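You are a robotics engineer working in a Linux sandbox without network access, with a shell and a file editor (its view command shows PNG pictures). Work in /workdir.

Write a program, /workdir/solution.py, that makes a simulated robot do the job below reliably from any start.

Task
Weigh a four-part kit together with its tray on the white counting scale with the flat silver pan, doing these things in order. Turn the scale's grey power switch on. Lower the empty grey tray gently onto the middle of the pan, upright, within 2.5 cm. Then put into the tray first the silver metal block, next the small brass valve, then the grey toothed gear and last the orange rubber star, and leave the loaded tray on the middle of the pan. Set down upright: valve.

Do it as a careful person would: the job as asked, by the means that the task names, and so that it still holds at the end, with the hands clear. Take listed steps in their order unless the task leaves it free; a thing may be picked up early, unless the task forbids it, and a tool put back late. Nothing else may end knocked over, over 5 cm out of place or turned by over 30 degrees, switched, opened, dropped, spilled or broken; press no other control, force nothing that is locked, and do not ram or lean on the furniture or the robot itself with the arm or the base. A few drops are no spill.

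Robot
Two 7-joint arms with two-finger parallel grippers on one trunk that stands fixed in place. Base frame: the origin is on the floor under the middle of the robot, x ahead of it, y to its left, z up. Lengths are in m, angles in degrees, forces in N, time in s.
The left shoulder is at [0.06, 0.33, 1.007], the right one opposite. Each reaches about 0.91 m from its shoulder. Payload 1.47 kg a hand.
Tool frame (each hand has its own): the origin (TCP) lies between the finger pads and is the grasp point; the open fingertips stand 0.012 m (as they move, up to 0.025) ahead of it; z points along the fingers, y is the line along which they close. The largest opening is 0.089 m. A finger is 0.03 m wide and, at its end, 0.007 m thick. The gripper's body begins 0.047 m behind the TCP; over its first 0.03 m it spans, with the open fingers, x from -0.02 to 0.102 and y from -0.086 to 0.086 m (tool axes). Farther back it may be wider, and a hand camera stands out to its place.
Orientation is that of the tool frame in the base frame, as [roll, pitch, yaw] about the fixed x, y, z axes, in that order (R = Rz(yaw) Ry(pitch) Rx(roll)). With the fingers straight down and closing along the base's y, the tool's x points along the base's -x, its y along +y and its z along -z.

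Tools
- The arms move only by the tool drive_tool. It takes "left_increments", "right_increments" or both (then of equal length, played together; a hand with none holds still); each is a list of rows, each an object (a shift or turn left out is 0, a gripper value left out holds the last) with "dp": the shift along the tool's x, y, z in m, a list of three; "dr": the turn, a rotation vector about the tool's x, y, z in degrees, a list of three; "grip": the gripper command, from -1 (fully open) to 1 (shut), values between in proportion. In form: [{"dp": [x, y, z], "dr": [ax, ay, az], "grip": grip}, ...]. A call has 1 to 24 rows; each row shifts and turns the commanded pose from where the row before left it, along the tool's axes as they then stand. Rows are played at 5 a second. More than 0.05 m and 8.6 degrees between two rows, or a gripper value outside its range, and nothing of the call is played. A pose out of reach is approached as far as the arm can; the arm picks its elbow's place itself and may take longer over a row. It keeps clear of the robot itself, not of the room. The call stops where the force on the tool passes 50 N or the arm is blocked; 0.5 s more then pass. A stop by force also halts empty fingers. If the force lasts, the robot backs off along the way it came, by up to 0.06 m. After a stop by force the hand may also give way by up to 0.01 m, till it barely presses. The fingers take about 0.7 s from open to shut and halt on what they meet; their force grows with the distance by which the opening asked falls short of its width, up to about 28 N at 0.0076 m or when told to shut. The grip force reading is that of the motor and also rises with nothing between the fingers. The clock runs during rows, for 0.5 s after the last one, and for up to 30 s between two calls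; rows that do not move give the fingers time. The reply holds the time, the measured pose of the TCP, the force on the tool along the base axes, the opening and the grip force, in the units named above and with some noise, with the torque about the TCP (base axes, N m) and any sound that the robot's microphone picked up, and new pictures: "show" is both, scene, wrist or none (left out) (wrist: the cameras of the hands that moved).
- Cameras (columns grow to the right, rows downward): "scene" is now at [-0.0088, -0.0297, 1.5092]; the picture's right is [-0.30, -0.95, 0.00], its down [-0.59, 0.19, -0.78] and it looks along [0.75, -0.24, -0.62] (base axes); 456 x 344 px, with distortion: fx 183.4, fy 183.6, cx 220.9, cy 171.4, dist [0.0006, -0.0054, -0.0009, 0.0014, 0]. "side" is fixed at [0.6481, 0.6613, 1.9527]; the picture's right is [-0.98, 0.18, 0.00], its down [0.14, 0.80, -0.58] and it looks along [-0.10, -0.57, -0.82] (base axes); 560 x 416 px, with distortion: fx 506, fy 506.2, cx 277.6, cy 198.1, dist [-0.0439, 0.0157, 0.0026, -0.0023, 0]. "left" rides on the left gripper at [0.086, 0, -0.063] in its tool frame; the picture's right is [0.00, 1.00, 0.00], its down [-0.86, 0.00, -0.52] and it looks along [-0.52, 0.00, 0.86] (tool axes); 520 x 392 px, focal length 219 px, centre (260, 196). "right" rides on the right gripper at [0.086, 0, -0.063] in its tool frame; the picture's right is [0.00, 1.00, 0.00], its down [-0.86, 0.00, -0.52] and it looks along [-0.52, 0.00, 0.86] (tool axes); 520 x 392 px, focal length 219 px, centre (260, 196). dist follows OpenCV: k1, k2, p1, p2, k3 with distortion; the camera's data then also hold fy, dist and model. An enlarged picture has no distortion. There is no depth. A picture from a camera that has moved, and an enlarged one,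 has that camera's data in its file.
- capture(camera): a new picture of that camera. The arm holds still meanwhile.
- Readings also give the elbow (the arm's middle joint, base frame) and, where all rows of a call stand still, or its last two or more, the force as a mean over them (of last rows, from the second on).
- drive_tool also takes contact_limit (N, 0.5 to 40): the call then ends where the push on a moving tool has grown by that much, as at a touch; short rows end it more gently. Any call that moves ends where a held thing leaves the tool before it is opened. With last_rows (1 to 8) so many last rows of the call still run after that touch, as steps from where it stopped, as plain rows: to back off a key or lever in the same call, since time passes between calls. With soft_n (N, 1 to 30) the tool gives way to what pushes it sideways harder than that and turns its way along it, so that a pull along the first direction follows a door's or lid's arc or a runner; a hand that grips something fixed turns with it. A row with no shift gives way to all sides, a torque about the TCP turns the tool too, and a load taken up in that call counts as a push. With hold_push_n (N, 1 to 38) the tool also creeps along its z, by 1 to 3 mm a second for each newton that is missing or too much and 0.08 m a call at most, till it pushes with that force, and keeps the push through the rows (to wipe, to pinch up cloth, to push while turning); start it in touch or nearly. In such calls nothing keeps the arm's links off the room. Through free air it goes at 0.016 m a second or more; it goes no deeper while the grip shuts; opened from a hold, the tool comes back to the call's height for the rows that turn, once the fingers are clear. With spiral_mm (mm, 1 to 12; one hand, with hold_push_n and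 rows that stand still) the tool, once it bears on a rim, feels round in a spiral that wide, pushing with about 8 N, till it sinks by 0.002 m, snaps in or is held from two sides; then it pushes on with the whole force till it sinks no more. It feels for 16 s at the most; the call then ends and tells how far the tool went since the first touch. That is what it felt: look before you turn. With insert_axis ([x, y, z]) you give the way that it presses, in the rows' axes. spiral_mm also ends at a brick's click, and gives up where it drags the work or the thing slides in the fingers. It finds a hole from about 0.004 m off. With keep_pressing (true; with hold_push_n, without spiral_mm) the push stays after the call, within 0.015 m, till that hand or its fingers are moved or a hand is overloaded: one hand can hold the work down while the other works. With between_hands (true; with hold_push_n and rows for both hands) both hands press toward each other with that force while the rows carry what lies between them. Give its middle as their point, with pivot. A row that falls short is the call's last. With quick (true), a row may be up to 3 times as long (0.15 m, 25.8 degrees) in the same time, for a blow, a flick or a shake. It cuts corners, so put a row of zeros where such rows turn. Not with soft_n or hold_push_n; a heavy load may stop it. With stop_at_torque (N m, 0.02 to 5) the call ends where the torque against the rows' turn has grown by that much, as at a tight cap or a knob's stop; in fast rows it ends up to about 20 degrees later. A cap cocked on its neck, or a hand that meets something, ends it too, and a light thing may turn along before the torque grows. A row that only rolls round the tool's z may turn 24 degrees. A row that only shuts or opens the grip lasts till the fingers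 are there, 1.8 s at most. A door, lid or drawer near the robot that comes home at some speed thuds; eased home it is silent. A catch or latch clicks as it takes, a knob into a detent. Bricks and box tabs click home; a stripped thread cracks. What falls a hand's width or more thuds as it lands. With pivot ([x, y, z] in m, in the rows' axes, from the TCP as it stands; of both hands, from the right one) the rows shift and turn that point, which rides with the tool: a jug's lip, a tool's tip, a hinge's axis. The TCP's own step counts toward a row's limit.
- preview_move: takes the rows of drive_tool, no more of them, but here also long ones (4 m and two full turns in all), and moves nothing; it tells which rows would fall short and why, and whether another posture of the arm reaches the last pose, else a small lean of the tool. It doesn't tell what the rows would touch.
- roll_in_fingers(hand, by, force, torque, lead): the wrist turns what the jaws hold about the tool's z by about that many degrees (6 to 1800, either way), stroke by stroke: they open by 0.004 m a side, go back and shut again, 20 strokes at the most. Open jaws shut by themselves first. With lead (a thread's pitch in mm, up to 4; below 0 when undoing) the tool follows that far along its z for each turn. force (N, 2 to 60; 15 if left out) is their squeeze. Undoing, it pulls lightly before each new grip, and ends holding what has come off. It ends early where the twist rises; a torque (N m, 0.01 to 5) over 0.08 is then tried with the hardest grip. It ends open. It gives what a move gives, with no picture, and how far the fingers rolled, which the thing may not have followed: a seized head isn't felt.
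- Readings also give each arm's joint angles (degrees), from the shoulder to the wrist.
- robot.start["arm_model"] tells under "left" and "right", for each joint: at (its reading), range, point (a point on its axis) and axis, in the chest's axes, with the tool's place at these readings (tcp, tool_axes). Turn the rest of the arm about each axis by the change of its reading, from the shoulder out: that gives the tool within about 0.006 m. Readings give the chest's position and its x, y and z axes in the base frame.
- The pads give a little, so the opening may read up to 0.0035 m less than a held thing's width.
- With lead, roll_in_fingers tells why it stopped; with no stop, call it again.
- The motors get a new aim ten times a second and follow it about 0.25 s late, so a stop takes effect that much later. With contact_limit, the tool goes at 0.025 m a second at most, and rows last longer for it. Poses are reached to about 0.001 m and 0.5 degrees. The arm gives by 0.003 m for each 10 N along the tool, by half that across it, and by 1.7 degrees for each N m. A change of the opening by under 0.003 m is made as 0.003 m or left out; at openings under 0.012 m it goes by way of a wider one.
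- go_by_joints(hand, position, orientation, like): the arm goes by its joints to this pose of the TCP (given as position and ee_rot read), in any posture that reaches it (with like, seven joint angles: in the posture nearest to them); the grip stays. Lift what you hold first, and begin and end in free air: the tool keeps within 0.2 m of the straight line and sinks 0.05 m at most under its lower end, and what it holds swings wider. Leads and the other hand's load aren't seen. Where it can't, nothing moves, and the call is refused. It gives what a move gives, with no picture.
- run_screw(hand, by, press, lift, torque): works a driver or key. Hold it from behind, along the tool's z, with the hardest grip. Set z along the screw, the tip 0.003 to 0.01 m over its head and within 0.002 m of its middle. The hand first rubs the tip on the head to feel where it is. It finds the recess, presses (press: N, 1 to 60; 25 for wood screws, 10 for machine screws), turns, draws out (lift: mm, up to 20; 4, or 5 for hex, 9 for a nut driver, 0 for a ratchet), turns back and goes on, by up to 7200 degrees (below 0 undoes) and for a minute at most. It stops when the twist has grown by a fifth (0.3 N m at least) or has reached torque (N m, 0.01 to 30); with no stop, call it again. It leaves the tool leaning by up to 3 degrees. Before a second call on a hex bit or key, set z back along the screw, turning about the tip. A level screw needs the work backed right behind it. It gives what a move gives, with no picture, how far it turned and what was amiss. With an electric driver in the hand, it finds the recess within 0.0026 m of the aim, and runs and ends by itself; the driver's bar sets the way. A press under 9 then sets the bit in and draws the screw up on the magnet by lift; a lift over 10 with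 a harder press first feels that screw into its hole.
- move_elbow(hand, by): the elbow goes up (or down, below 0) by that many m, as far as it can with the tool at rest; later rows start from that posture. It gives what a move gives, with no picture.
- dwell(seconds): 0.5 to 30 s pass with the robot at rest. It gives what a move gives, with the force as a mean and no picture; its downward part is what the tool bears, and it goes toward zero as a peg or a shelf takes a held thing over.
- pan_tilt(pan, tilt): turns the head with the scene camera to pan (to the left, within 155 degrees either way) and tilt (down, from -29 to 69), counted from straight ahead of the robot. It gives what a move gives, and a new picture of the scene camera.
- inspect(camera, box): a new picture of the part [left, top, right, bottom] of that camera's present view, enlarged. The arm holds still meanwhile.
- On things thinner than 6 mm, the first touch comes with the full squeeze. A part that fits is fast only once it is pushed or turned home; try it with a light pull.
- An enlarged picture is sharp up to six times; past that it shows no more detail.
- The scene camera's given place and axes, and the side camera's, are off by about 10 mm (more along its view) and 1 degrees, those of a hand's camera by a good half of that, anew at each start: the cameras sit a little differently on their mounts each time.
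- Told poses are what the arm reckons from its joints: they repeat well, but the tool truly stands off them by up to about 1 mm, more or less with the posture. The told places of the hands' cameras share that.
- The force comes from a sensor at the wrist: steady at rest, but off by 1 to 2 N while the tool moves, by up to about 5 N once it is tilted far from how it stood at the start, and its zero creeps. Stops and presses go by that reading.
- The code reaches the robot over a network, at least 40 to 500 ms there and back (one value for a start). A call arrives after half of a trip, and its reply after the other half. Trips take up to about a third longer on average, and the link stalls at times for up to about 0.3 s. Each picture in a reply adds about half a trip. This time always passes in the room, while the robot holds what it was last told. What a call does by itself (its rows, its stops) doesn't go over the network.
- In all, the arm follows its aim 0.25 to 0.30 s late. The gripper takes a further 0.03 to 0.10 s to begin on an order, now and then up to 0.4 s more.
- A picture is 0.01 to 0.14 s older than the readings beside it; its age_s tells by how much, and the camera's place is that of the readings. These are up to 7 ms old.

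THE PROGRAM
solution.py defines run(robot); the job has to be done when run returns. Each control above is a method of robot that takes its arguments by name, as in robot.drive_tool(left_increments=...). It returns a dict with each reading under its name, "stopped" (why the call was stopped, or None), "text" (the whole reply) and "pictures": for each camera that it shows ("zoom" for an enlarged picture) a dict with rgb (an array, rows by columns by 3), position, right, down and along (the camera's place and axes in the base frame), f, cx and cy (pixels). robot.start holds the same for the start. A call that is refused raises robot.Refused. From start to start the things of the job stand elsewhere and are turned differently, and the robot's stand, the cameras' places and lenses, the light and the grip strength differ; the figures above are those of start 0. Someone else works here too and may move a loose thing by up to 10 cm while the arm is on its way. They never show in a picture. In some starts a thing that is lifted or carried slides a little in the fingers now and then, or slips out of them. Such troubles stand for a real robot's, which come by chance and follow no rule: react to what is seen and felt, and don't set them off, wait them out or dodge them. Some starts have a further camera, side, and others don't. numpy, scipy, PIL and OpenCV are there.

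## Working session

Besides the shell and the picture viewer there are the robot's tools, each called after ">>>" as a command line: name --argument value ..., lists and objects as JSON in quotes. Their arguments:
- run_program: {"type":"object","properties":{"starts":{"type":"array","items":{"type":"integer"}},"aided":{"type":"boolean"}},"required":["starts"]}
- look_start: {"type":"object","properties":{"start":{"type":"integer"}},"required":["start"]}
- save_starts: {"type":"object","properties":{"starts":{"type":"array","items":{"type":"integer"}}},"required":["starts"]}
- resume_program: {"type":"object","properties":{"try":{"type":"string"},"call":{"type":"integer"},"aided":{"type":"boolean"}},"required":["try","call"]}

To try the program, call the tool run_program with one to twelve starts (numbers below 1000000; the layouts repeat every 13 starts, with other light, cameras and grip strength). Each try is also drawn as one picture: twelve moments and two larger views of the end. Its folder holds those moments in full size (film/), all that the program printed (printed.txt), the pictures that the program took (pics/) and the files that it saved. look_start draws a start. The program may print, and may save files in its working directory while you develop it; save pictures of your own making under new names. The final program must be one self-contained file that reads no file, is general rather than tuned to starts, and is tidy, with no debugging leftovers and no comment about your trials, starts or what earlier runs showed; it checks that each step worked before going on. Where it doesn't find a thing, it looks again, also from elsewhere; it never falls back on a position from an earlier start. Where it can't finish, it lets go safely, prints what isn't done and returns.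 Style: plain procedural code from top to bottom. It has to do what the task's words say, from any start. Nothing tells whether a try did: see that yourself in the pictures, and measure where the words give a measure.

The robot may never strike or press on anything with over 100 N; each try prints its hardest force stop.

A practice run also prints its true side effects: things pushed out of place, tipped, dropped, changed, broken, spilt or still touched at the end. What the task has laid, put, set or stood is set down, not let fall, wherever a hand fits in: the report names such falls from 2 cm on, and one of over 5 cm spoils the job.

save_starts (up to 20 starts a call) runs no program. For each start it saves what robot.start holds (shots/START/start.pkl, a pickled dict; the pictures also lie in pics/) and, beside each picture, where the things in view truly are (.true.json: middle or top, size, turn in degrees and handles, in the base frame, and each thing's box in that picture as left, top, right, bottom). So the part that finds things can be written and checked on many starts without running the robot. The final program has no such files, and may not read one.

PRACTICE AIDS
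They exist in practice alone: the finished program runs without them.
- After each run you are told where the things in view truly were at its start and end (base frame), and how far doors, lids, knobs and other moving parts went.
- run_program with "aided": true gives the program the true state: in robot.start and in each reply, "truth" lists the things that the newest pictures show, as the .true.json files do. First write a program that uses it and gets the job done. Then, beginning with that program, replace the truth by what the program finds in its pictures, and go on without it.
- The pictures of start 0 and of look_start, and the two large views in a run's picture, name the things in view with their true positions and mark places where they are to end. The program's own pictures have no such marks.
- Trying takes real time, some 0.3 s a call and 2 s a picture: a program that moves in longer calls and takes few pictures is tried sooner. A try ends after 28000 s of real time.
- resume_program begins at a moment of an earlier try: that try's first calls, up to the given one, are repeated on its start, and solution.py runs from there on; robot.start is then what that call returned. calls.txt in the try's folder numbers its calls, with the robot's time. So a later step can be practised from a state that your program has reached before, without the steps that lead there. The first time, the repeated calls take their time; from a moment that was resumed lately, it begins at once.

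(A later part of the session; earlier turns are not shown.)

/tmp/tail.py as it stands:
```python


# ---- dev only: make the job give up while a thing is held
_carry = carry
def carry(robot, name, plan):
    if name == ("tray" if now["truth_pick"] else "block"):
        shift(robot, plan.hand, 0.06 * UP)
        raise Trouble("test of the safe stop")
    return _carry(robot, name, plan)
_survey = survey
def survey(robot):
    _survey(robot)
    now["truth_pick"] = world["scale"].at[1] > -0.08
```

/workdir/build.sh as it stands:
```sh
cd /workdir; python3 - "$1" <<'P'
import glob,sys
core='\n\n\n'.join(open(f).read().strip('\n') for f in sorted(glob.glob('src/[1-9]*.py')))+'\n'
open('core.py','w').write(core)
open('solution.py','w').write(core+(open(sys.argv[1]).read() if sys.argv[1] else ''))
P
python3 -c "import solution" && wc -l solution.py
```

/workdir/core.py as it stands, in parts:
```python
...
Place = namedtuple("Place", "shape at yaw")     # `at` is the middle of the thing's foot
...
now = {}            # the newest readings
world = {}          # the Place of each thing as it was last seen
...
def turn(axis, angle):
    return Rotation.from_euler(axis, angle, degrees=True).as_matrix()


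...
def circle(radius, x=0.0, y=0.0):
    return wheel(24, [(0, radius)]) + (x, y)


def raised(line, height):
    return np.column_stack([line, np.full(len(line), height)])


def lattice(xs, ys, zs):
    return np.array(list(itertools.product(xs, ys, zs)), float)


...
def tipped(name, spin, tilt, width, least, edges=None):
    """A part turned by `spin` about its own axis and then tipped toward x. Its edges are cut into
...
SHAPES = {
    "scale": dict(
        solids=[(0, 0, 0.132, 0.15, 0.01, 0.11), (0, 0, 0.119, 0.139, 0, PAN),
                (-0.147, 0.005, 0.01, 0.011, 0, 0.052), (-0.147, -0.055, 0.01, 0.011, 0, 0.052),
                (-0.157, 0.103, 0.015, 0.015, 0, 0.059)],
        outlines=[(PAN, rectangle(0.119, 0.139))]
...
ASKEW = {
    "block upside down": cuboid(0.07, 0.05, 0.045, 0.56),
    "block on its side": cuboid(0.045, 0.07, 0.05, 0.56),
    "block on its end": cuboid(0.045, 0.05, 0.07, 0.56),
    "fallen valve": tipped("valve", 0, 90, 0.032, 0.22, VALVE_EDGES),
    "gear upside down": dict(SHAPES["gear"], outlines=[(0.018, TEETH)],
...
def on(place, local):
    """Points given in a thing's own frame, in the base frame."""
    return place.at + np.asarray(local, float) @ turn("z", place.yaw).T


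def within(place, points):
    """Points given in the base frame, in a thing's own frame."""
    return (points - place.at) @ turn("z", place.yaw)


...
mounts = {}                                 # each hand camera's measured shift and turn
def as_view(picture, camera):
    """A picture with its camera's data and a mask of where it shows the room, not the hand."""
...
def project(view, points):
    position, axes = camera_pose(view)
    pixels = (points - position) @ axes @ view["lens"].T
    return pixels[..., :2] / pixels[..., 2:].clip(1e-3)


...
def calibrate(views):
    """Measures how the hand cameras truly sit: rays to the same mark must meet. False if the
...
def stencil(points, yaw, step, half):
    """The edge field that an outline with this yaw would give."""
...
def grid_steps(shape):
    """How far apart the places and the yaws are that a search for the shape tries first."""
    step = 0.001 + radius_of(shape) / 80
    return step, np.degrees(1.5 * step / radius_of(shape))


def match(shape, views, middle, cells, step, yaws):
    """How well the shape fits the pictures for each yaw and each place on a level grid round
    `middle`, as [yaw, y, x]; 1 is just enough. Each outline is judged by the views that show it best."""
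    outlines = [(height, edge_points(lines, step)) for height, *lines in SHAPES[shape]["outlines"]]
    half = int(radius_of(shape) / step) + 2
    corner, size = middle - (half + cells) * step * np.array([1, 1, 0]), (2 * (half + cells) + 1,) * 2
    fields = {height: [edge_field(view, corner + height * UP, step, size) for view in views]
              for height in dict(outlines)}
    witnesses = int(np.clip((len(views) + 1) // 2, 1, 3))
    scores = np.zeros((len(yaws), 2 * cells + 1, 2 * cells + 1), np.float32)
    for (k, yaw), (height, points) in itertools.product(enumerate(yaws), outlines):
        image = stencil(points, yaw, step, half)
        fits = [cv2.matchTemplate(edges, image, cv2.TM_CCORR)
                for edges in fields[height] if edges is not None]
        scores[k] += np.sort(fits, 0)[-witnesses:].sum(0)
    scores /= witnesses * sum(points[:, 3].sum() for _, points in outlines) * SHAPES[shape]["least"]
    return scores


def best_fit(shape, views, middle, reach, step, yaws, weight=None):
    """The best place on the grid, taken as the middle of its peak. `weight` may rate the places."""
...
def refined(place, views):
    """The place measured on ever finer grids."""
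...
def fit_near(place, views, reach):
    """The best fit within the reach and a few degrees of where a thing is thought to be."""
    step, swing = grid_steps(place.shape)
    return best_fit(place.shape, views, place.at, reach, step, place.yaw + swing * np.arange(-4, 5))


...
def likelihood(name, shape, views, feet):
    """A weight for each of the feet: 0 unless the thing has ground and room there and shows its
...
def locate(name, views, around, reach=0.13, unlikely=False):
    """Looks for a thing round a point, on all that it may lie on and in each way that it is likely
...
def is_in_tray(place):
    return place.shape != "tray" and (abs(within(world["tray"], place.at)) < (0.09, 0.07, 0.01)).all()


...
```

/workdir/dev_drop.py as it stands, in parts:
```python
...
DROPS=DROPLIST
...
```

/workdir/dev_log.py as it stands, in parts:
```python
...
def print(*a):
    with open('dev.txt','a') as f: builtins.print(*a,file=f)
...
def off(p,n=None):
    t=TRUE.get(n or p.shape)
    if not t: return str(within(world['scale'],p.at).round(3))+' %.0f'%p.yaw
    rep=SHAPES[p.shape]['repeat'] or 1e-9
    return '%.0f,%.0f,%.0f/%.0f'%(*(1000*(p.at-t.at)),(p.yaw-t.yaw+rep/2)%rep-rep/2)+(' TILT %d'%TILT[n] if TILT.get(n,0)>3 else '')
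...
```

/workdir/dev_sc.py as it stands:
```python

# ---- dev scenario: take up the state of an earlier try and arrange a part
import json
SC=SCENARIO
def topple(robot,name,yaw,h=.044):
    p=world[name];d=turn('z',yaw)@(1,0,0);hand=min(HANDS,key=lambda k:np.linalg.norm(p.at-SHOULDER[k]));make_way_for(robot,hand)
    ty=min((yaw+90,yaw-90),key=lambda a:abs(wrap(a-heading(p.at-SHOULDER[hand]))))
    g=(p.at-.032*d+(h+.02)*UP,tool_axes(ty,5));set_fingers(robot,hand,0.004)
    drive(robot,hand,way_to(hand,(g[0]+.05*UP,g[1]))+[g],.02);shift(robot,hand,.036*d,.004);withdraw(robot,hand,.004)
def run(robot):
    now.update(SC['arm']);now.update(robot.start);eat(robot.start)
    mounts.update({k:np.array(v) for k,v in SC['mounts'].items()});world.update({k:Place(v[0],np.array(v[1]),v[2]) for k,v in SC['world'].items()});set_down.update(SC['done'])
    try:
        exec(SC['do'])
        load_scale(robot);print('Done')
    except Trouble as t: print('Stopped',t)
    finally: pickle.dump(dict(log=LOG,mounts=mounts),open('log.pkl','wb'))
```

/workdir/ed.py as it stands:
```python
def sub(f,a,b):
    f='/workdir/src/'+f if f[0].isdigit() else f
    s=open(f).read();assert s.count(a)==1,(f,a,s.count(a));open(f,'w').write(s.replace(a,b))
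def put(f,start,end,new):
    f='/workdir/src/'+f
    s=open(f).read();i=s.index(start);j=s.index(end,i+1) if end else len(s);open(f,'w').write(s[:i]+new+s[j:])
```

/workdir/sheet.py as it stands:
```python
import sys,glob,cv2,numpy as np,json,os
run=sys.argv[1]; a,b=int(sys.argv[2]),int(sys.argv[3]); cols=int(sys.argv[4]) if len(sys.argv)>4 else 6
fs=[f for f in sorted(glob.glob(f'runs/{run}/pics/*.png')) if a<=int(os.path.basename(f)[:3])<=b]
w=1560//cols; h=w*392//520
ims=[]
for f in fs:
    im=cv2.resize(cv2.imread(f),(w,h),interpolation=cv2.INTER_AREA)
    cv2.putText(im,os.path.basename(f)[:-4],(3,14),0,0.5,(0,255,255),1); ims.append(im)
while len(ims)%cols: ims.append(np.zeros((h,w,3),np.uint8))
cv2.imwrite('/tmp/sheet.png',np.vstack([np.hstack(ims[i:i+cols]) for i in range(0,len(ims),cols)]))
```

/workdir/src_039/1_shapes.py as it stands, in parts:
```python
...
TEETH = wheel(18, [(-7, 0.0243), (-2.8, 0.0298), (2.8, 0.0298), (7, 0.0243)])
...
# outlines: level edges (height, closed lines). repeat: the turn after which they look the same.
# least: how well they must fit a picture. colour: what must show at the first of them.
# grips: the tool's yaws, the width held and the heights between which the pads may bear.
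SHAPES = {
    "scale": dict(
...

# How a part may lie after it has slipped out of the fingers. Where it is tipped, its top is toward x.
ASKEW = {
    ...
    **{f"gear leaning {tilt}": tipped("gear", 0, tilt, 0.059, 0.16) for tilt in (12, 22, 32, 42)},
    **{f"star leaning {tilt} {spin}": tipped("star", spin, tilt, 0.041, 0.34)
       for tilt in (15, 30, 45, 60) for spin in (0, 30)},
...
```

```bash
cd /workdir && cat > off.py <<'E'
# offline: views from a run's saved pictures
import json,glob,os,cv2,numpy as np
import core as S
from scipy.spatial.transform import Rotation
CAM=np.column_stack([[0,1,0],[-0.856,0,-0.517],[-0.517,0,0.856]])
def load(run,a,b,opening=.0887):
    vs=[]
    for f in sorted(glob.glob(f'runs/{run}/pics/*.png')):
        n=os.path.basename(f)
        if not a<=int(n[:3])<=b or n[4:-4] not in S.HANDS: continue
        p=json.load(open(f[:-4]+'.json'));p['rgb']=cv2.imread(f)[...,::-1].copy();h=n[4:-4]
        R=Rotation.from_matrix(np.column_stack([p[k] for k in('right','down','along')])@CAM.T)
        S.now.update({h+'_position':p['position']-R.apply(S.CAMERA),h+'_ee_rot':R.as_euler('xyz',degrees=True),h+'_opening':opening})
        vs.append(S.as_view(p,h))
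    return vs
E
cat > t312.py <<'E'
from off import *
import pickle,time
from functools import partial
vs=load('041_start312',1,70);print(S.calibrate(vs),S.mounts)
sc=S.Place('scale',np.array([.68,-.1,.8]),0.)
S.world.update(scale=sc,tester=S.Place('tester',S.on(sc,S.TESTER),0.))
for n in S.MACHINES: S.world[n]=S.refined(S.fit_near(S.world[n],vs,.06).place,vs)
S.locate('silencer',vs,S.on(sc,(.1,.32,0)),.2);S.locate('star',vs,S.on(sc,(-.03,.3,0)),.37)
v=load('041_start312',460,480)
for n in('tray','block','valve'): S.locate(n,v,S.on(sc,(0,0,.126)))
print(S.world)
pickle.dump((S.mounts,{k:tuple(p) for k,p in S.world.items()}),open('s312.pkl','wb'))
for tilt in (42,52,58,64,70,76,82):
    sh=f'gear leaning {tilt}';S.SHAPES[sh]=S.ASKEW[sh]=S.tipped('gear',0,tilt,.059,.16)
    st,sw=S.grid_steps(sh);out=[]
    for vv in(v,load('041_start312',358,366)):
        r=S.best_fit(sh,vv,np.array([.65,0,.926]),.15,st,np.arange(0,360,sw),partial(S.likelihood,'gear',sh,vv))
        out.append('%.2f %s %.0f'%(r.score,r.place.at.round(3),r.place.yaw))
    print(sh,out)
for sh in ['gear on its rim']:
    st,sw=S.grid_steps(sh);r=S.best_fit(sh,v,np.array([.65,0,.926]),.15,st,np.arange(0,180,sw),partial(S.likelihood,'gear',sh,v));print(sh,r)
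E
time python3 t312.py; python3 - <<'E'
import cv2,numpy as np
ims=[]
for f,(x,y) in (('463_left',(182,155)),('467_left',(292,140)),('471_left',(232,138)),('375_left',(270,340)),('393_right',(192,155))):
    im=cv2.imread(f'/workdir/runs/041_start312/pics/{f}.png');ims.append(cv2.resize(im[y-45:y+45,x-45:x+45],(300,300),interpolation=cv2.INTER_CUBIC))
cv2.imwrite('/tmp/c.png',np.hstack(ims))
E
```

```text
True {'left': array([-0.00246178, -0.00723354, -0.01418115, -0.00752816, -0.001677  ,
        0.01066071]), 'right': array([ 8.25013678e-03, -2.13481734e-03,  8.28841132e-03, -4.98332747e-03,
        2.35616415e-04,  8.46011033e-05])}
{'scale': Place(shape='scale', at=array([ 0.67908902, -0.10067434,  0.8       ]), yaw=np.float64(0.06176528970620035)), 'tester': Place(shape='tester', at=array([0.71874172, 0.55951034, 0.8       ]), yaw=np.float64(0.17862340283564196)), 'silencer': Place(shape='silencer', at=array([0.83969703, 0.22033236, 0.8       ]), yaw=np.float64(0.454290923054418)), 'star': Place(shape='star', at=array([0.51704622, 0.23622934, 0.8       ]), yaw=np.float64(39.94735669154812)), 'tray': Place(shape='tray', at=array([ 0.67866238, -0.09825726,  0.926     ]), yaw=np.float64(90.42627623705378)), 'block': Place(shape='block', at=array([ 0.70557406, -0.12542073,  0.93      ]), yaw=np.float64(75.64282672135421)), 'valve': Place(shape='valve', at=array([ 0.72077666, -0.04587272,  0.93      ]), yaw=np.float64(-6.920803979450122))}
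gear leaning 42 ['0.80 [ 0.759 -0.08   0.926] 0', '0.78 [ 0.759 -0.076  0.926] 0']
gear leaning 52 ['0.97 [ 0.561 -0.049  0.926] 181', '0.92 [ 0.588 -0.085  0.926] 0']
gear leaning 58 ['1.29 [ 0.582 -0.089  0.926] 0', '1.30 [0.778 0.    0.926] 0']
gear leaning 64 ['1.65 [ 0.779 -0.025  0.926] 0', '1.66 [ 0.779 -0.019  0.926] 0']
gear leaning 70 ['2.13 [ 0.565 -0.118  0.926] 180', '2.03 [ 0.565 -0.031  0.926] 179']
gear leaning 76 ['2.70 [0.679 0.046 0.926] 91', '2.64 [0.669 0.046 0.926] 91']
gear leaning 82 ['3.44 [ 0.555 -0.131  0.926] 0', '3.31 [ 0.555 -0.14   0.926] 0']
gear on its rim Sighting(score=np.float32(0.92075694), place=Place(shape='gear on its rim', at=array([0.64862046, 0.0068977 , 0.926     ]), yaw=np.float64(89.81089088253658)))
real	4m45.673s
user	4m44.041s
sys	0m0.549s
```

View /tmp/c.png

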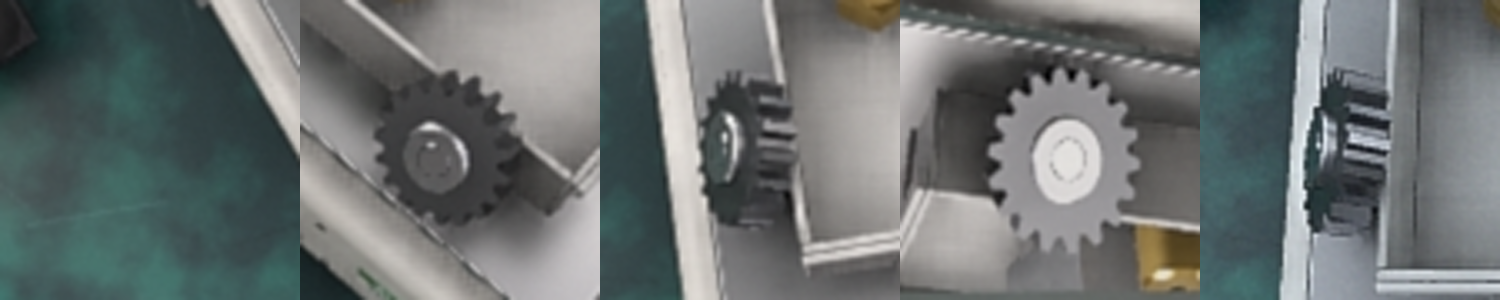

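```bash
cd /workdir && cat > sc3.py <<'E'
# sc3.py pkl n_done "code": scenario from a saved (mounts, world)
import sys,pickle,os
m,w=pickle.load(open(sys.argv[1],'rb'));names=['tray','block','valve','gear','star']
S=dict(mounts={k:v.tolist() for k,v in m.items()},world={k:(v[0],v[1].tolist(),float(v[2])) for k,v in w.items()},done=names[:int(sys.argv[2])],do=sys.argv[3],arm={k:v for k,v in pickle.load(open('shots/0/start.pkl','rb')).items() if k in('arm_model','chest position')})
open('/tmp/tail.py','w').write(open('dev_log.py').read()+'\nSCENARIO=%r\n'%S+open('dev_sc.py').read())
os.system('sh build.sh /tmp/tail.py')
E
python3 sc3.py s312.pkl 3 "look_round(robot,np.array([.648,.02,.926]));print(TRUE,TILT,[t for t in now['truth'] if 'gear' in t['name']]);raise Trouble('look only')"
```

```text
1480 solution.py
```

>>> resume_program --try "041_start312" --call 324 --aided true

```text
start 312: the program ran to its end; ended at 635 s after 13 calls; force stops 0; side effects: hard gear tipped; hardened pump gear was let fall 3 cm into its place; picture: runs/042_start312/film.png
truly, at the start (base frame, m): counting scale power switch middle [0.526, 0.003, 0.843], turned to 0.0 degrees (shut 0.0, open 90.0); counting tray middle [0.533, -0.415, 0.82], turned -90.0 degrees; scale pan top [0.68, -0.1, 0.926], turned -90.0 degrees; valve block middle [0.722, 0.265, 0.822], turned 153.0 degrees; counting tray top [0.533, -0.415, 0.804], turned -90.0 degrees; poppet valve middle [0.749, 0.143, 0.82], turned -168.0 degrees; hardened pump gear middle [0.621, 0.274, 0.809], turned 180.0 degrees; coupling spider middle [0.517, 0.237, 0.807], turned 91.0 degrees; counting scale sample button middle [0.529, -0.155, 0.84], slid to -0.0 (shut 0.0, open 0.004); counting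 scale tare button middle [0.529, -0.095, 0.84], slid to -0.0 (shut 0.0, open 0.004); scale pan middle [0.68, -0.1, 0.921], slid to -0.0 (shut 0.0, open 0.005)
truly, at the end (base frame, m): counting scale power switch middle [0.526, 0.004, 0.843], turned to 90.0 degrees (shut 0.0, open 90.0); counting tray middle [0.68, -0.098, 0.945], turned 0.0 degrees; scale pan top [0.68, -0.1, 0.925], turned -90.0 degrees; valve block middle [0.707, -0.126, 0.952], turned 75.0 degrees; counting tray top [0.68, -0.098, 0.929], turned 0.0 degrees; poppet valve middle [0.721, -0.046, 0.949], turned -33.0 degrees; hardened pump gear middle [0.648, 0.02, 0.955], turned 168.0 degrees; coupling spider middle [0.517, 0.237, 0.807], turned 91.0 degrees; poppet stem middle [0.721, -0.046, 0.983], slid to -0.0 (shut 0.0, open 0.008); scale pan middle [0.68, -0.1, 0.92], slid to 0.0005 (shut 0.0, open 0.005); counting scale tare button middle [0.529, -0.095, 0.84], slid to -0.0 (shut 0.0, open 0.004); counting scale sample button middle [0.529, -0.155, 0.84], slid to -0.0 (shut 0.0, open 0.004); length gauge probe middle [0.7, -0.82, 1.099], slid to 0.0 (shut 0.0, open 0.08)
truly, parts that move: counting scale power switch turns from 0 (shut) to 90 (open) degrees: 0 at the start, 0 to 90 on the way, 90 at the end; counting scale sample button slides from 0 (shut) to 4 (open) mm: -0 at the start, -0 to -0 on the way, -0 at the end; counting scale tare button slides from 0 (shut) to 4 (open) mm: -0 at the start, -0 to -0 on the way, -0 at the end; scale pan slides from 0 (shut) to 5 (open) mm: -0 at the start, -0 to 0.5 on the way, 0.5 at the end; air decay tester sealing pad slides from 0 (shut) to 80 (open) mm: 0 at the start, 0 to 0 on the way, 0 at the end; length gauge power switch turns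 from 0 (shut) to 90 (open) degrees: 0 at the start, 0 to 0 on the way, 0 at the end; length gauge probe slides from 0 (shut) to 80 (open) mm: 0 at the start, 0 to 0 on the way, 0 at the end; poppet stem slides from 0 (shut) to 8 (open) mm: -0 at the start, -0 to 8 on the way, -0 at the end
```

```bash
cd /workdir && cp final_039.py solution.py && cat runs/042_start312/dev.txt | cut -c1-1500 | tail -4 | sed 's/Place(shape//g' | cut -c500-1500; for f in 463_left 467_left 471_left 375_left 393_right; do cat runs/041_start312/pics/$f.json | cut -c1-50; echo; done; ls *.py | tr '\n' ' '
```

```text
: 0} [{'name': 'hardened pump gear', 'centre': [0.648, 0.02, 0.955], 'size': [0.059, 0.058, 0.018], 'yaw': 168.0, 'tilt': 56, 'foot_top_z': [0.919, 0.991]}]

{"position": [0.6456, 0.0155, 1.2143], "right": [-

{"position": [0.5945, 0.134, 1.215], "right": [-0.

{"position": [0.5199, -0.008, 1.2138], "right": [-

{"position": [0.55, 0.299, 1.0885], "right": [0.95

{"position": [0.5571, -0.0599, 1.2171], "right": [

cal.py core.py crop.py dev_drop.py dev_flip.py dev_log.py dev_sc.py dev_truth.py dev_valve.py ed.py ex1.py ex2.py ex3.py ex4.py ex5.py ex6.py final_039.py fk.py js.py js2.py lay.py lib0.py mont.py off.py old_5_task.py old_drag.py ov.py sc.py sc2.py sc3.py sheet.py show.py sim.py simdraw.py solution.py t1.py t10.py t11.py t12.py t13.py t14.py t15.py t16.py t17.py t18.py t19.py t2.py t20.py t21.py t22.py t23.py t24.py t25.py t26.py t3.py t312.py t4.py t5.py t6.py t7.py t8.py t9.py truth.py vt.py wire.py 
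```

```bash
cd /workdir && sh build.sh >/dev/null && cat > t312b.py <<'E'
from off import *
import pickle,time,sys
from functools import partial
m,w=pickle.load(open('s312.pkl','rb'));S.mounts.update(m);S.world.update({k:S.Place(*v) for k,v in w.items()})
sets=[load('041_start312',460,480),load('041_start312',389,397)]
def edges(kind):
    T=S.TEETH;up=T[T[:,0]<.005];k=np.argmax(np.diff(np.nonzero(T[:,0]<.005)[0])>1)
    face=[S.raised(np.vstack([T,T[0]]),.012)];hub=S.circle(.0135);hub=[S.raised(np.vstack([hub,hub[0]]),.018)]
    tips=[S.lattice([x],[y],[0,.012]) for x,y in up]
    back=[S.raised(up,0)]
    return dict(face=face,fh=face+hub,ft=face+tips,fth=face+tips+hub,all=face+tips+hub+back)[kind]
for kind in sys.argv[1].split(','):
  for tilt in eval(sys.argv[2]):
    sh='x';S.SHAPES[sh]=S.ASKEW[sh]=S.tipped('gear',0,tilt,.059,1,edges(kind))
    st,sw=S.grid_steps(sh);out=[]
    for vv in sets:
        r=S.best_fit(sh,vv,np.array([.648,.02,.926]),.006,st,np.arange(70,110,sw))
        out.append('true %.3f %s %.0f'%(r.score,(r.place.at*1000).round()[:2],r.place.yaw))
    vv=sets[0];t=time.time()
    sc=S.match(sh,vv,np.array([.68,-.09,.926]),round(.14/st),st,np.arange(0,360,sw*2));c=round(.14/st)
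    ys,xs=np.mgrid[-c:c+1,-c:c+1]*st;far=np.hypot(xs+.68-.648,ys-.09-.02)>.012
    print(kind,tilt,out,'false %.3f'%sc.max(0)[far].max(),'%.0fs'%(time.time()-t),flush=True)
E
(python3 t312b.py face,fh,ft "[52,58]" & python3 t312b.py fth,all "[52,58]"; wait)
```

```text
face 52 ['true 0.083 [650.  20.] 88', 'true 0.092 [648.  23.] 91'] false 0.168 5s
fth 52 ['true 0.151 [647.  21.] 83', 'true 0.225 [646.  21.] 88'] false 0.183 5s
face 58 ['true 0.112 [649.  21.] 86', 'true 0.136 [647.  24.] 90'] false 0.211 5s
fth 58 ['true 0.148 [647.  21.] 83', 'true 0.240 [647.  18.] 88'] false 0.180 5s
fh 52 ['true 0.119 [649.  20.] 85', 'true 0.095 [650.  23.] 90'] false 0.155 5s
all 52 ['true 0.123 [647.  21.] 82', 'true 0.176 [646.  21.] 88'] false 0.135 5s
fh 58 ['true 0.117 [648.  21.] 84', 'true 0.126 [645.  24.] 90'] false 0.215 5s
all 58 ['true 0.119 [647.  21.] 82', 'true 0.190 [647.  17.] 89'] false 0.133 5s
ft 52 ['true 0.141 [647.  22.] 81', 'true 0.240 [646.  21.] 89'] false 0.209 5s
ft 58 ['true 0.143 [648.  21.] 83', 'true 0.248 [647.  18.] 89'] false 0.201 5s
```

```bash
cd /workdir && sed -i "s/S.tipped('gear',0,tilt/S.tipped('gear',spin,tilt/; s/for tilt in eval/for tilt,spin in eval/; s/print(kind,tilt,/print(kind,tilt,spin,/" t312b.py && (python3 t312b.py fh,fth "[(56,10),(56,5),(56,15)]" & python3 t312b.py ft,all "[(56,10),(56,5),(56,15)]"; wait) | sort
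```

```text
all 56 10 ['true 0.140 [648.  20.] 93', 'true 0.177 [648.  18.] 89'] false 0.134 6s
all 56 15 ['true 0.145 [647.  20.] 89', 'true 0.191 [647.  19.] 88'] false 0.134 6s
all 56 5 ['true 0.124 [648.  21.] 97', 'true 0.179 [649.  19.] 91'] false 0.141 5s
fh 56 10 ['true 0.146 [648.  21.] 94', 'true 0.124 [647.  24.] 90'] false 0.191 5s
fh 56 15 ['true 0.143 [647.  21.] 89', 'true 0.117 [649.  23.] 90'] false 0.180 5s
fh 56 5 ['true 0.128 [647.  20.] 98', 'true 0.124 [646.  23.] 90'] false 0.192 5s
ft 56 10 ['true 0.164 [648.  21.] 93', 'true 0.240 [648.  19.] 90'] false 0.204 5s
ft 56 15 ['true 0.160 [647.  21.] 89', 'true 0.254 [647.  19.] 88'] false 0.207 5s
ft 56 5 ['true 0.139 [648.  21.] 98', 'true 0.240 [646.  20.] 90'] false 0.218 5s
fth 56 10 ['true 0.166 [648.  21.] 93', 'true 0.226 [648.  19.] 90'] false 0.178 6s
fth 56 15 ['true 0.165 [647.  21.] 89', 'true 0.241 [647.  19.] 89'] false 0.180 6s
fth 56 5 ['true 0.145 [648.  21.] 98', 'true 0.225 [647.  20.] 90'] false 0.191 5s
```

```bash
cd /workdir && cat > t312c.py <<'E'
from off import *
import pickle,time,sys
m,w=pickle.load(open('s312.pkl','rb'));S.mounts.update(m);S.world.update({k:S.Place(*v) for k,v in w.items()})
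sets=[load('041_start312',460,480),load('041_start312',389,397)]
def edges(kind):
    T=S.TEETH;up=T[T[:,0]<.005]
    face=[S.raised(np.vstack([T,T[0]]),.012)];hub=S.circle(.0135);hub=[S.raised(np.vstack([hub,hub[0]]),.018)]
    tips=[S.lattice([x],[y],[0,.012]) for x,y in up]
    return dict(face=face,fh=face+hub,ft=face+tips,fth=face+tips+hub)[kind]
def pieces(kind,tilt,spin):
    tip=S.turn('y',tilt)@S.turn('z',spin);b=np.vstack([S.raised(S.circle(.03),z) for z in(0,.018)])@tip.T;foot=np.r_[b.mean(0)[:2],b[:,2].min()];P=[]
    for e in edges(kind):
        for s,t in zip(e,e[1:]):
            c=np.linspace(s,t,int(np.linalg.norm(t-s)/.004)+2)@tip.T-foot;P+=zip(c,c[1:])
    return np.array(P)
def field(v):
    im=cv2.GaussianBlur(np.sqrt(cv2.resize(v['rgb'],None,fx=2,fy=2,interpolation=cv2.INTER_CUBIC).astype(np.float32)+10),(0,0),1.)
    dx,dy=cv2.Scharr(im,-1,1,0)/16,cv2.Scharr(im,-1,0,1)/16;p=(dx*dx+dy*dy).sum(2);l=cv2.dilate(p,np.ones((5,5)))+3*np.median(p)+.001
    return ((dx*dx-dy*dy).sum(2)+2j*(dx*dy).sum(2))/l
def score(P,at,yaw,vs):
    out=[]
    for v in vs:
        if 'F' not in v: v['F']=field(v)
        pts=at[:,None]+P.reshape(-1,3)@S.turn('z',-yaw);px=(S.project(v,pts)*2+.5).reshape(len(at),-1,2,2);z=px[...,0]+1j*px[...,1]
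        d=z[...,1]-z[...,0];mid=z.mean(-1);F=v['F'][mid.imag.round().astype(int).clip(0,783),mid.real.round().astype(int).clip(0,1039)]
        out.append((F*np.conj(-d*d/abs(d))).real.sum(1)/abs(d).sum(1))
    return np.array(out)
for kind in sys.argv[1].split(','):
  for tilt,spin in eval(sys.argv[2]):
    sh='x';S.SHAPES[sh]=S.ASKEW[sh]=S.tipped('gear',spin,tilt,.059,1,edges(kind));P=pieces(kind,tilt,spin)
    st,sw=S.grid_steps(sh)
    for vv in sets:
        t=time.time();c=round(.14/st);yaws=np.arange(0,360,sw)
        sc=S.match(sh,vv,np.array([.68,-.09,.926]),c,st,yaws)
        k,y,x=np.unravel_index(np.argsort(-sc.ravel())[:6000],sc.shape);at=np.column_stack([.68+(x-c)*st,-.09+(y-c)*st,.926+0*x])
        s=np.hstack([score(P,at[i:i+1000],yaws[k[i:i+1000]],vv) for i in range(0,6000,1000)]);near=np.hypot(at[:,0]-.648,at[:,1]-.02)<.012
        g=S.lattice(np.arange(-4,5)*st+.648,np.arange(-4,5)*st+.02,np.arange(74,108,sw));s0=score(P,g*(1,1,0)+(0,0,.926),g[:,2],vv);b=s0.mean(0).argmax()
        print(kind,tilt,spin,'first rank',np.nonzero(near)[0][:1],'true %.3f'%s0.mean(0).max(),s0[:,b].round(2),g[b].round(3),'false %.3f'%s.mean(0)[~near].max(),'%.0fs'%(time.time()-t),flush=True)
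E
(python3 t312c.py fh "[(56,10),(56,0),(62,10)]" & python3 t312c.py fth "[(56,10),(56,0),(62,10)]"; wait) | sort
```

```text
fh 56 0 first rank [2256] true 0.143 [0.11 0.23 0.09] [6.4700e-01 2.0000e-02 7.7947e+01] false 0.345 13s
fh 56 0 first rank [] true 0.096 [ 0.19  0.11 -0.02] [6.4800e-01 2.1000e-02 9.3735e+01] false 0.366 13s
fh 56 10 first rank [926] true 0.210 [0.22 0.23 0.18] [6.4800e-01 2.0000e-02 9.3721e+01] false 0.341 13s
fh 56 10 first rank [] true 0.108 [ 0.19  0.16 -0.03] [6.4800e-01 2.1000e-02 9.3721e+01] false 0.364 13s
fh 62 10 first rank [] true 0.129 [0.08 0.26 0.04] [6.4800e-01 2.0000e-02 9.3719e+01] false 0.366 13s
fh 62 10 first rank [] true 0.217 [ 0.47  0.2  -0.03] [6.5100e-01 2.4000e-02 8.9775e+01] false 0.377 12s
fth 56 0 first rank [0] true 0.211 [0.22 0.21 0.21] [6.4500e-01 2.0000e-02 8.5506e+01] false 0.158 14s
fth 56 0 first rank [74] true 0.182 [0.17 0.17 0.2 ] [6.4700e-01 2.1000e-02 8.1671e+01] false 0.139 14s
fth 56 10 first rank [0] true 0.227 [0.29 0.16 0.22] [6.4800e-01 2.0000e-02 9.3213e+01] false 0.149 14s
fth 56 10 first rank [0] true 0.233 [0.28 0.19 0.22] [6.4800e-01 2.0000e-02 9.3213e+01] false 0.156 14s
fth 62 10 first rank [0] true 0.200 [0.3  0.12 0.19] [6.4800e-01 1.7000e-02 9.3238e+01] false 0.160 13s
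fth 62 10 first rank [58] true 0.167 [0.22 0.16 0.11] [6.4800e-01 2.0000e-02 9.3238e+01] false 0.148 13s
```

```bash
cd /workdir && cat > t312d.py <<'E'
from off import *
import pickle,time,sys
from functools import partial
m,w=pickle.load(open('s312.pkl','rb'));S.mounts.update(m);S.world.update({k:S.Place(*v) for k,v in w.items()})
sets=[load('041_start312',460,480),load('041_start312',389,397),load('041_start312',324,332)]
T=S.TEETH;hub=S.circle(.0135)
E=[S.raised(np.vstack([T,T[0]]),.012),S.raised(np.vstack([hub,hub[0]]),.018)]+[S.lattice([x],[y],[0,.012]) for x,y in T[T[:,0]<.005]]
for tilt in eval(sys.argv[1]):
    sh='x';S.SHAPES[sh]=S.ASKEW[sh]=S.tipped('gear',10,tilt,.059,1,E);st,sw=S.grid_steps(sh);out=[]
    for vv in sets:
        c=round(.15/st);yaws=np.arange(0,360,sw);sc=S.match(sh,vv,np.array([.65,0,.926]),c,st,yaws).max(0)
        ys,xs=np.mgrid[-c:c+1,-c:c+1]*st;near=np.hypot(xs+.65-.648,ys-.02)<.015
        ok=S.likelihood('gear',sh,vv,np.column_stack([xs.ravel()+.65,ys.ravel(),.926+0*xs.ravel()])).reshape(sc.shape)
        out.append('true %.3f false %.3f (raw %.3f)'%((sc*ok)[near].max(),(sc*ok)[~near].max(),sc[~near].max()))
    print(tilt,out,flush=True)
E
(python3 t312d.py "[42,50,56,62]" & python3 t312d.py "[68,74,80]"; wait) | sort
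```

```text
42 ['true 0.141 false 0.192 (raw 0.192)', 'true 0.187 false 0.196 (raw 0.196)', 'true 0.137 false 0.189 (raw 0.189)']
50 ['true 0.165 false 0.187 (raw 0.187)', 'true 0.222 false 0.180 (raw 0.180)', 'true 0.130 false 0.180 (raw 0.180)']
56 ['true 0.189 false 0.183 (raw 0.183)', 'true 0.228 false 0.174 (raw 0.174)', 'true 0.127 false 0.173 (raw 0.173)']
62 ['true 0.176 false 0.190 (raw 0.190)', 'true 0.226 false 0.174 (raw 0.174)', 'true 0.118 false 0.164 (raw 0.177)']
68 ['true 0.149 false 0.182 (raw 0.182)', 'true 0.202 false 0.174 (raw 0.174)', 'true 0.114 false 0.157 (raw 0.179)']
74 ['true 0.149 false 0.182 (raw 0.210)', 'true 0.189 false 0.160 (raw 0.180)', 'true 0.106 false 0.146 (raw 0.197)']
80 ['true 0.165 false 0.204 (raw 0.243)', 'true 0.168 false 0.152 (raw 0.190)', 'true 0.100 false 0.143 (raw 0.190)']
```

```bash
cd /workdir && sed -e 's/^for tilt in eval.*/_st=S.stencil\nK=int(sys.argv[2])\nS.stencil=lambda *a:(lambda im:im-cv2.blur(im,(K,K),borderType=cv2.BORDER_CONSTANT))(_st(*a))\n&/' -e 's/print(tilt,out/print(K,tilt,out/' t312d.py > t312e.py && (python3 t312e.py "[48,56,64,74]" 5 & python3 t312e.py "[48,56,64,74]" 9; wait) | sort
```

```text
5 48 ['true 0.079 false 0.055 (raw 0.055)', 'true 0.064 false 0.048 (raw 0.048)', 'true 0.032 false 0.041 (raw 0.053)']
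5 56 ['true 0.094 false 0.049 (raw 0.052)', 'true 0.063 false 0.048 (raw 0.054)', 'true 0.031 false 0.045 (raw 0.049)']
5 64 ['true 0.068 false 0.058 (raw 0.058)', 'true 0.061 false 0.053 (raw 0.055)', 'true 0.041 false 0.058 (raw 0.058)']
5 74 ['true 0.061 false 0.059 (raw 0.059)', 'true 0.058 false 0.051 (raw 0.077)', 'true 0.037 false 0.057 (raw 0.070)']
9 48 ['true 0.106 false 0.058 (raw 0.059)', 'true 0.099 false 0.069 (raw 0.069)', 'true 0.048 false 0.049 (raw 0.055)']
9 56 ['true 0.127 false 0.061 (raw 0.065)', 'true 0.094 false 0.068 (raw 0.068)', 'true 0.039 false 0.056 (raw 0.062)']
9 64 ['true 0.097 false 0.067 (raw 0.069)', 'true 0.095 false 0.073 (raw 0.073)', 'true 0.050 false 0.065 (raw 0.077)']
9 74 ['true 0.090 false 0.070 (raw 0.073)', 'true 0.085 false 0.075 (raw 0.083)', 'true 0.048 false 0.072 (raw 0.073)']
```

```bash
cd /workdir && python3 - <<'E'
from ed import *
sub('1_shapes.py','''# How a part may lie after it has slipped''','''# The same of a gear that leans steeply: its face, its hub and the tips of its upper teeth.
GEAR_EDGES = ([raised(np.vstack([line, line[0]]), z) for z, line in SHAPES["gear"]["outlines"]]
              + [lattice([x], [y], [0, 0.012]) for x, y in TEETH if x < 0.005])

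# How a part may lie after it has slipped''')
sub('1_shapes.py','''    **{f"star leaning {tilt} {spin}"''','''    **{f"gear leaning {tilt}": dict(tipped("gear", 10, tilt, 0.059, 0.08, GEAR_EDGES), fine=True)
       for tilt in (48, 57, 66, 75)},
    **{f"star leaning {tilt} {spin}"''')
sub('1_shapes.py','''# least: how well they must fit a picture. colour: what must show at the first of them.
''','''# least: how well they must fit a picture. colour: what must show at the first of them.
# fine: only their small detail counts, since any long straight edge would fit the rest.
''')
import glob
f=[g[4:] for g in glob.glob('src/*.py') if 'image = stencil(points, yaw, step, half)' in open(g).read()][0]
sub(f,'''        image = stencil(points, yaw, step, half)
''','''        image = stencil(points, yaw, step, half)
        if SHAPES[shape].get("fine"):
            image -= cv2.blur(image, (2 * round(0.006 / step) + 1,) * 2, borderType=cv2.BORDER_CONSTANT)
''')
E
awk 'length>110' src/*.py; python3 sc3.py s312.pkl 3 "t=np.array([.65,0.,.926]);print(locate('gear',look_round(robot,t),t,.15,unlikely=True))"
```

```text
1489 solution.py
```

>>> resume_program --try "041_start312" --call 324 --aided true

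```text
start 312: the program ran to its end; ended at 835 s after 119 calls; force stops 0; side effects: none; picture: runs/043_start312/film.png
truly, at the start (base frame, m): counting scale power switch middle [0.526, 0.003, 0.843], turned to 0.0 degrees (shut 0.0, open 90.0); counting tray middle [0.533, -0.415, 0.82], turned -90.0 degrees; scale pan top [0.68, -0.1, 0.926], turned -90.0 degrees; valve block middle [0.722, 0.265, 0.822], turned 153.0 degrees; counting tray top [0.533, -0.415, 0.804], turned -90.0 degrees; poppet valve middle [0.749, 0.143, 0.82], turned -168.0 degrees; hardened pump gear middle [0.621, 0.274, 0.809], turned 180.0 degrees; coupling spider middle [0.517, 0.237, 0.807], turned 91.0 degrees; counting scale sample button middle [0.529, -0.155, 0.84], slid to -0.0 (shut 0.0, open 0.004); counting scale tare button middle [0.529, -0.095, 0.84], slid to -0.0 (shut 0.0, open 0.004); scale pan middle [0.68, -0.1, 0.921], slid to -0.0 (shut 0.0, open 0.005)
truly, at the end (base frame, m): counting scale power switch middle [0.526, 0.004, 0.843], turned to 90.0 degrees (shut 0.0, open 90.0); counting tray middle [0.68, -0.098, 0.945], turned 0.0 degrees; scale pan top [0.68, -0.1, 0.925], turned -90.0 degrees; valve block middle [0.707, -0.126, 0.952], turned 75.0 degrees; counting tray top [0.68, -0.098, 0.929], turned 0.0 degrees; poppet valve middle [0.721, -0.046, 0.949], turned -33.0 degrees; hardened pump gear middle [0.65, -0.065, 0.938], turned -168.0 degrees; coupling spider middle [0.639, -0.143, 0.936], turned 42.0 degrees; scale pan middle [0.68, -0.1, 0.92], slid to 0.0005 (shut 0.0, open 0.005); poppet stem middle [0.721, -0.046, 0.983], slid to -0.0 (shut 0.0, open 0.008); counting scale sample button middle [0.529, -0.155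, 0.84], slid to -0.0 (shut 0.0, open 0.004); counting scale tare button middle [0.529, -0.095, 0.84], slid to -0.0 (shut 0.0, open 0.004)
truly, parts that move: counting scale power switch turns from 0 (shut) to 90 (open) degrees: 0 at the start, 0 to 90 on the way, 90 at the end; counting scale sample button slides from 0 (shut) to 4 (open) mm: -0 at the start, -0 to -0 on the way, -0 at the end; counting scale tare button slides from 0 (shut) to 4 (open) mm: -0 at the start, -0 to -0 on the way, -0 at the end; scale pan slides from 0 (shut) to 5 (open) mm: -0 at the start, -0 to 0.6 on the way, 0.5 at the end; poppet stem slides from 0 (shut) to 8 (open) mm: -0 at the start, -0 to -0 on the way, -0 at the end; length gauge probe slides from 0 (shut) to 80 (open) mm: 0 at the start, 0 to 0 on the way, 0 at the end; air decay tester sealing pad slides from 0 (shut) to 80 (open) mm: 0 at the start, 0 to 0 on the way, 0 at the end; coils drawer slides from 0 (shut) to 359 (open) mm: 0 at the start, 0 to 0 on the way, 0 at the end
```

```bash
cd /workdir && cat runs/043_start312/dev.txt | cut -c1-330
```

```text
   see 635.4 tray 3 1.93  -1,1,1/0 1s
   see 635.4 valve 3 1.77  0,-0,1/-0 0s
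   see 635.4 gear 3 0.81 0.48 0.57 0.57 0.80 1.19 1.40 1.06 1.09 gear leaning 57 -0,1,7/-75 TILT 56 92s
True
635.4 gear left cost 12.3 open 0.083 lean 16 twist -60 13 [-0.1   0.31  0.  ] 34.6s
   near 676.9 gear leaning 57 1.43 of 1.00 3mm
   grip True 0.0592 27.8 put z 0.8403
   stop 693.4 l  the force on the tool changed  [0.5694, 0.2093, 0.8407] [-0.8, -0.3, -1.7] 0.0592
   see 720.5 gear 3 2.38  0,-1,0/3 0s
   see 720.5 star 3 2.32  -0,-0,0/-0 0s
730.6 gear right cost 3.8 open 0.083 lean 24 twist 1 -39 [-0.029  0.035  0.13 ] 12.6s
   see 740.8 gear 1 2.28  1,-1,0/4 0s
   near 746.3 gear 1.21 of 1.00 0mm
   grip True 0.0575 27.6 put z 0.9578
   near 755.7 tray 0.87 of 0.78 3mm
   stop 762.1 r  the force on the tool changed  [0.6497, -0.0654, 0.9585] [0.0, 0.3, -1.2] 0.0575
   see 781.6 tray 3 1.72  -1,-1,1/1 1s
   see 781.6 block 3 1.61  -1,-1,1/0 1s
   see 781.6 valve 3 1.73  -0,-3,1/-0 0s
   see 781.6 gear 3 2.16  0,-1,1/3 0s
781.6 star right cost 4.4 open 0.065 lean 16 twist -1 -27 [-0.04  -0.043  0.13 ] 6.4s
   see 792.9 star 1 2.37  1,-0,0/0 0s
   near 798.4 star 1.57 of 1.00 1mm
   grip True 0.0387 28.3 put z 0.9595
   near 808.5 tray 0.86 of 0.70 2mm
   stop 814.6 r  the force on the tool changed  [0.6373, -0.1424, 0.9626] [-0.1, 0.5, 0.6] 0.038
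   stop 816.1 r  the force on the tool changed  [0.6373, -0.1423, 0.9625] [-0.1, 0.4, 1.4] 0.038
   see 834.9 tray 3 1.73  -1,-1,1/0 2s
   see 834.9 block 3 1.79  -1,-1,1/0 1s
   see 834.9 valve 3 1.71  -0,-3,1/-0 0s
   see 834.9 gear 3 2.28  0,-1,1/3 0s
   see 834.9 star 3 2.29  0,-0,1/0 0s
Done
```

```bash
cd /workdir
cat dev_drop.py mkdrop.sh sm.sh
```

```text
# ---- dev only: let things go on the way, to practise finding them as they land
DROPS=DROPLIST
_carry=carry
def carry(robot,name,plan):
    global RNG
    if 'RNG' not in globals(): RNG=np.random.default_rng(int(abs(robot.start['pictures']['scene']['position'][0])*1e6))
    if name not in DROPS or plan.put is plan.pick: return _carry(robot,name,plan)
    DROPS.remove(name);hand=plan.hand
    shift(robot,hand,0.01*UP,0.005)
    way=divided(pose(hand),carrying_way(name,plan,pose(hand)),.025,6.)
    k=int(RNG.uniform(.25,.97)*len(way));k=max(k,4)
    if drive(robot,hand,way[:k-3],.03,7.): return False
    rows=rows_through(hand,way[k-3:k+1],.03,7.)
    rows[0]['dr']=list(np.array(rows[0]['dr'])+(0,RNG.uniform(-2,2),0))
    rows[1]['grip']=float(np.clip(1-2*(plan.grip.width+.005)/WIDEST,-1,1))
    ask(robot,'drive_tool',**{hand+'_increments':rows})
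    set_fingers(robot,hand,0)
    print('DROPPED',name,k,len(way),pose(hand)[0],opening_of(hand))
    return False
cd /workdir; (cat dev_log.py; echo "DROPLIST=$1"; cat dev_drop.py) > /tmp/tail.py; sh build.sh /tmp/tail.py
for d in runs/$1_*; do echo "== $d"; grep -E "ARM|NOT|Stop|Done|slip|back|longer|gripped|no plan|passed|blocked|TILT|DROP|fallen|block [uo]" $d/dev.txt | uniq -c | cut -c5-130; echo "   shorts $(grep -c short $d/dev.txt)"; done
```

```bash
cd /workdir && python3 - <<'E'
s=open('dev_drop.py').read()
s=s.replace("if name not in DROPS or plan.put is plan.pick:","if name not in DROPS or plan.put is plan.pick or not is_in_tray(plan.goal):")
s=s.replace("k=int(RNG.uniform(.25,.97)*len(way));k=max(k,4)","over=[i for i,(p,_) in enumerate(way) if (abs(within(world['scale'],p)[:2])<(.14,.16)).all()];k=min(max(int(RNG.choice(over))+1,4),len(way)-1)")
open('dev_drop2.py','w').write(s)
E
(cat dev_log.py; echo "DROPLIST=['block','valve','gear','star']"; cat dev_drop2.py) > /tmp/tail.py; sh build.sh /tmp/tail.py
```

```text
1492 solution.py
```

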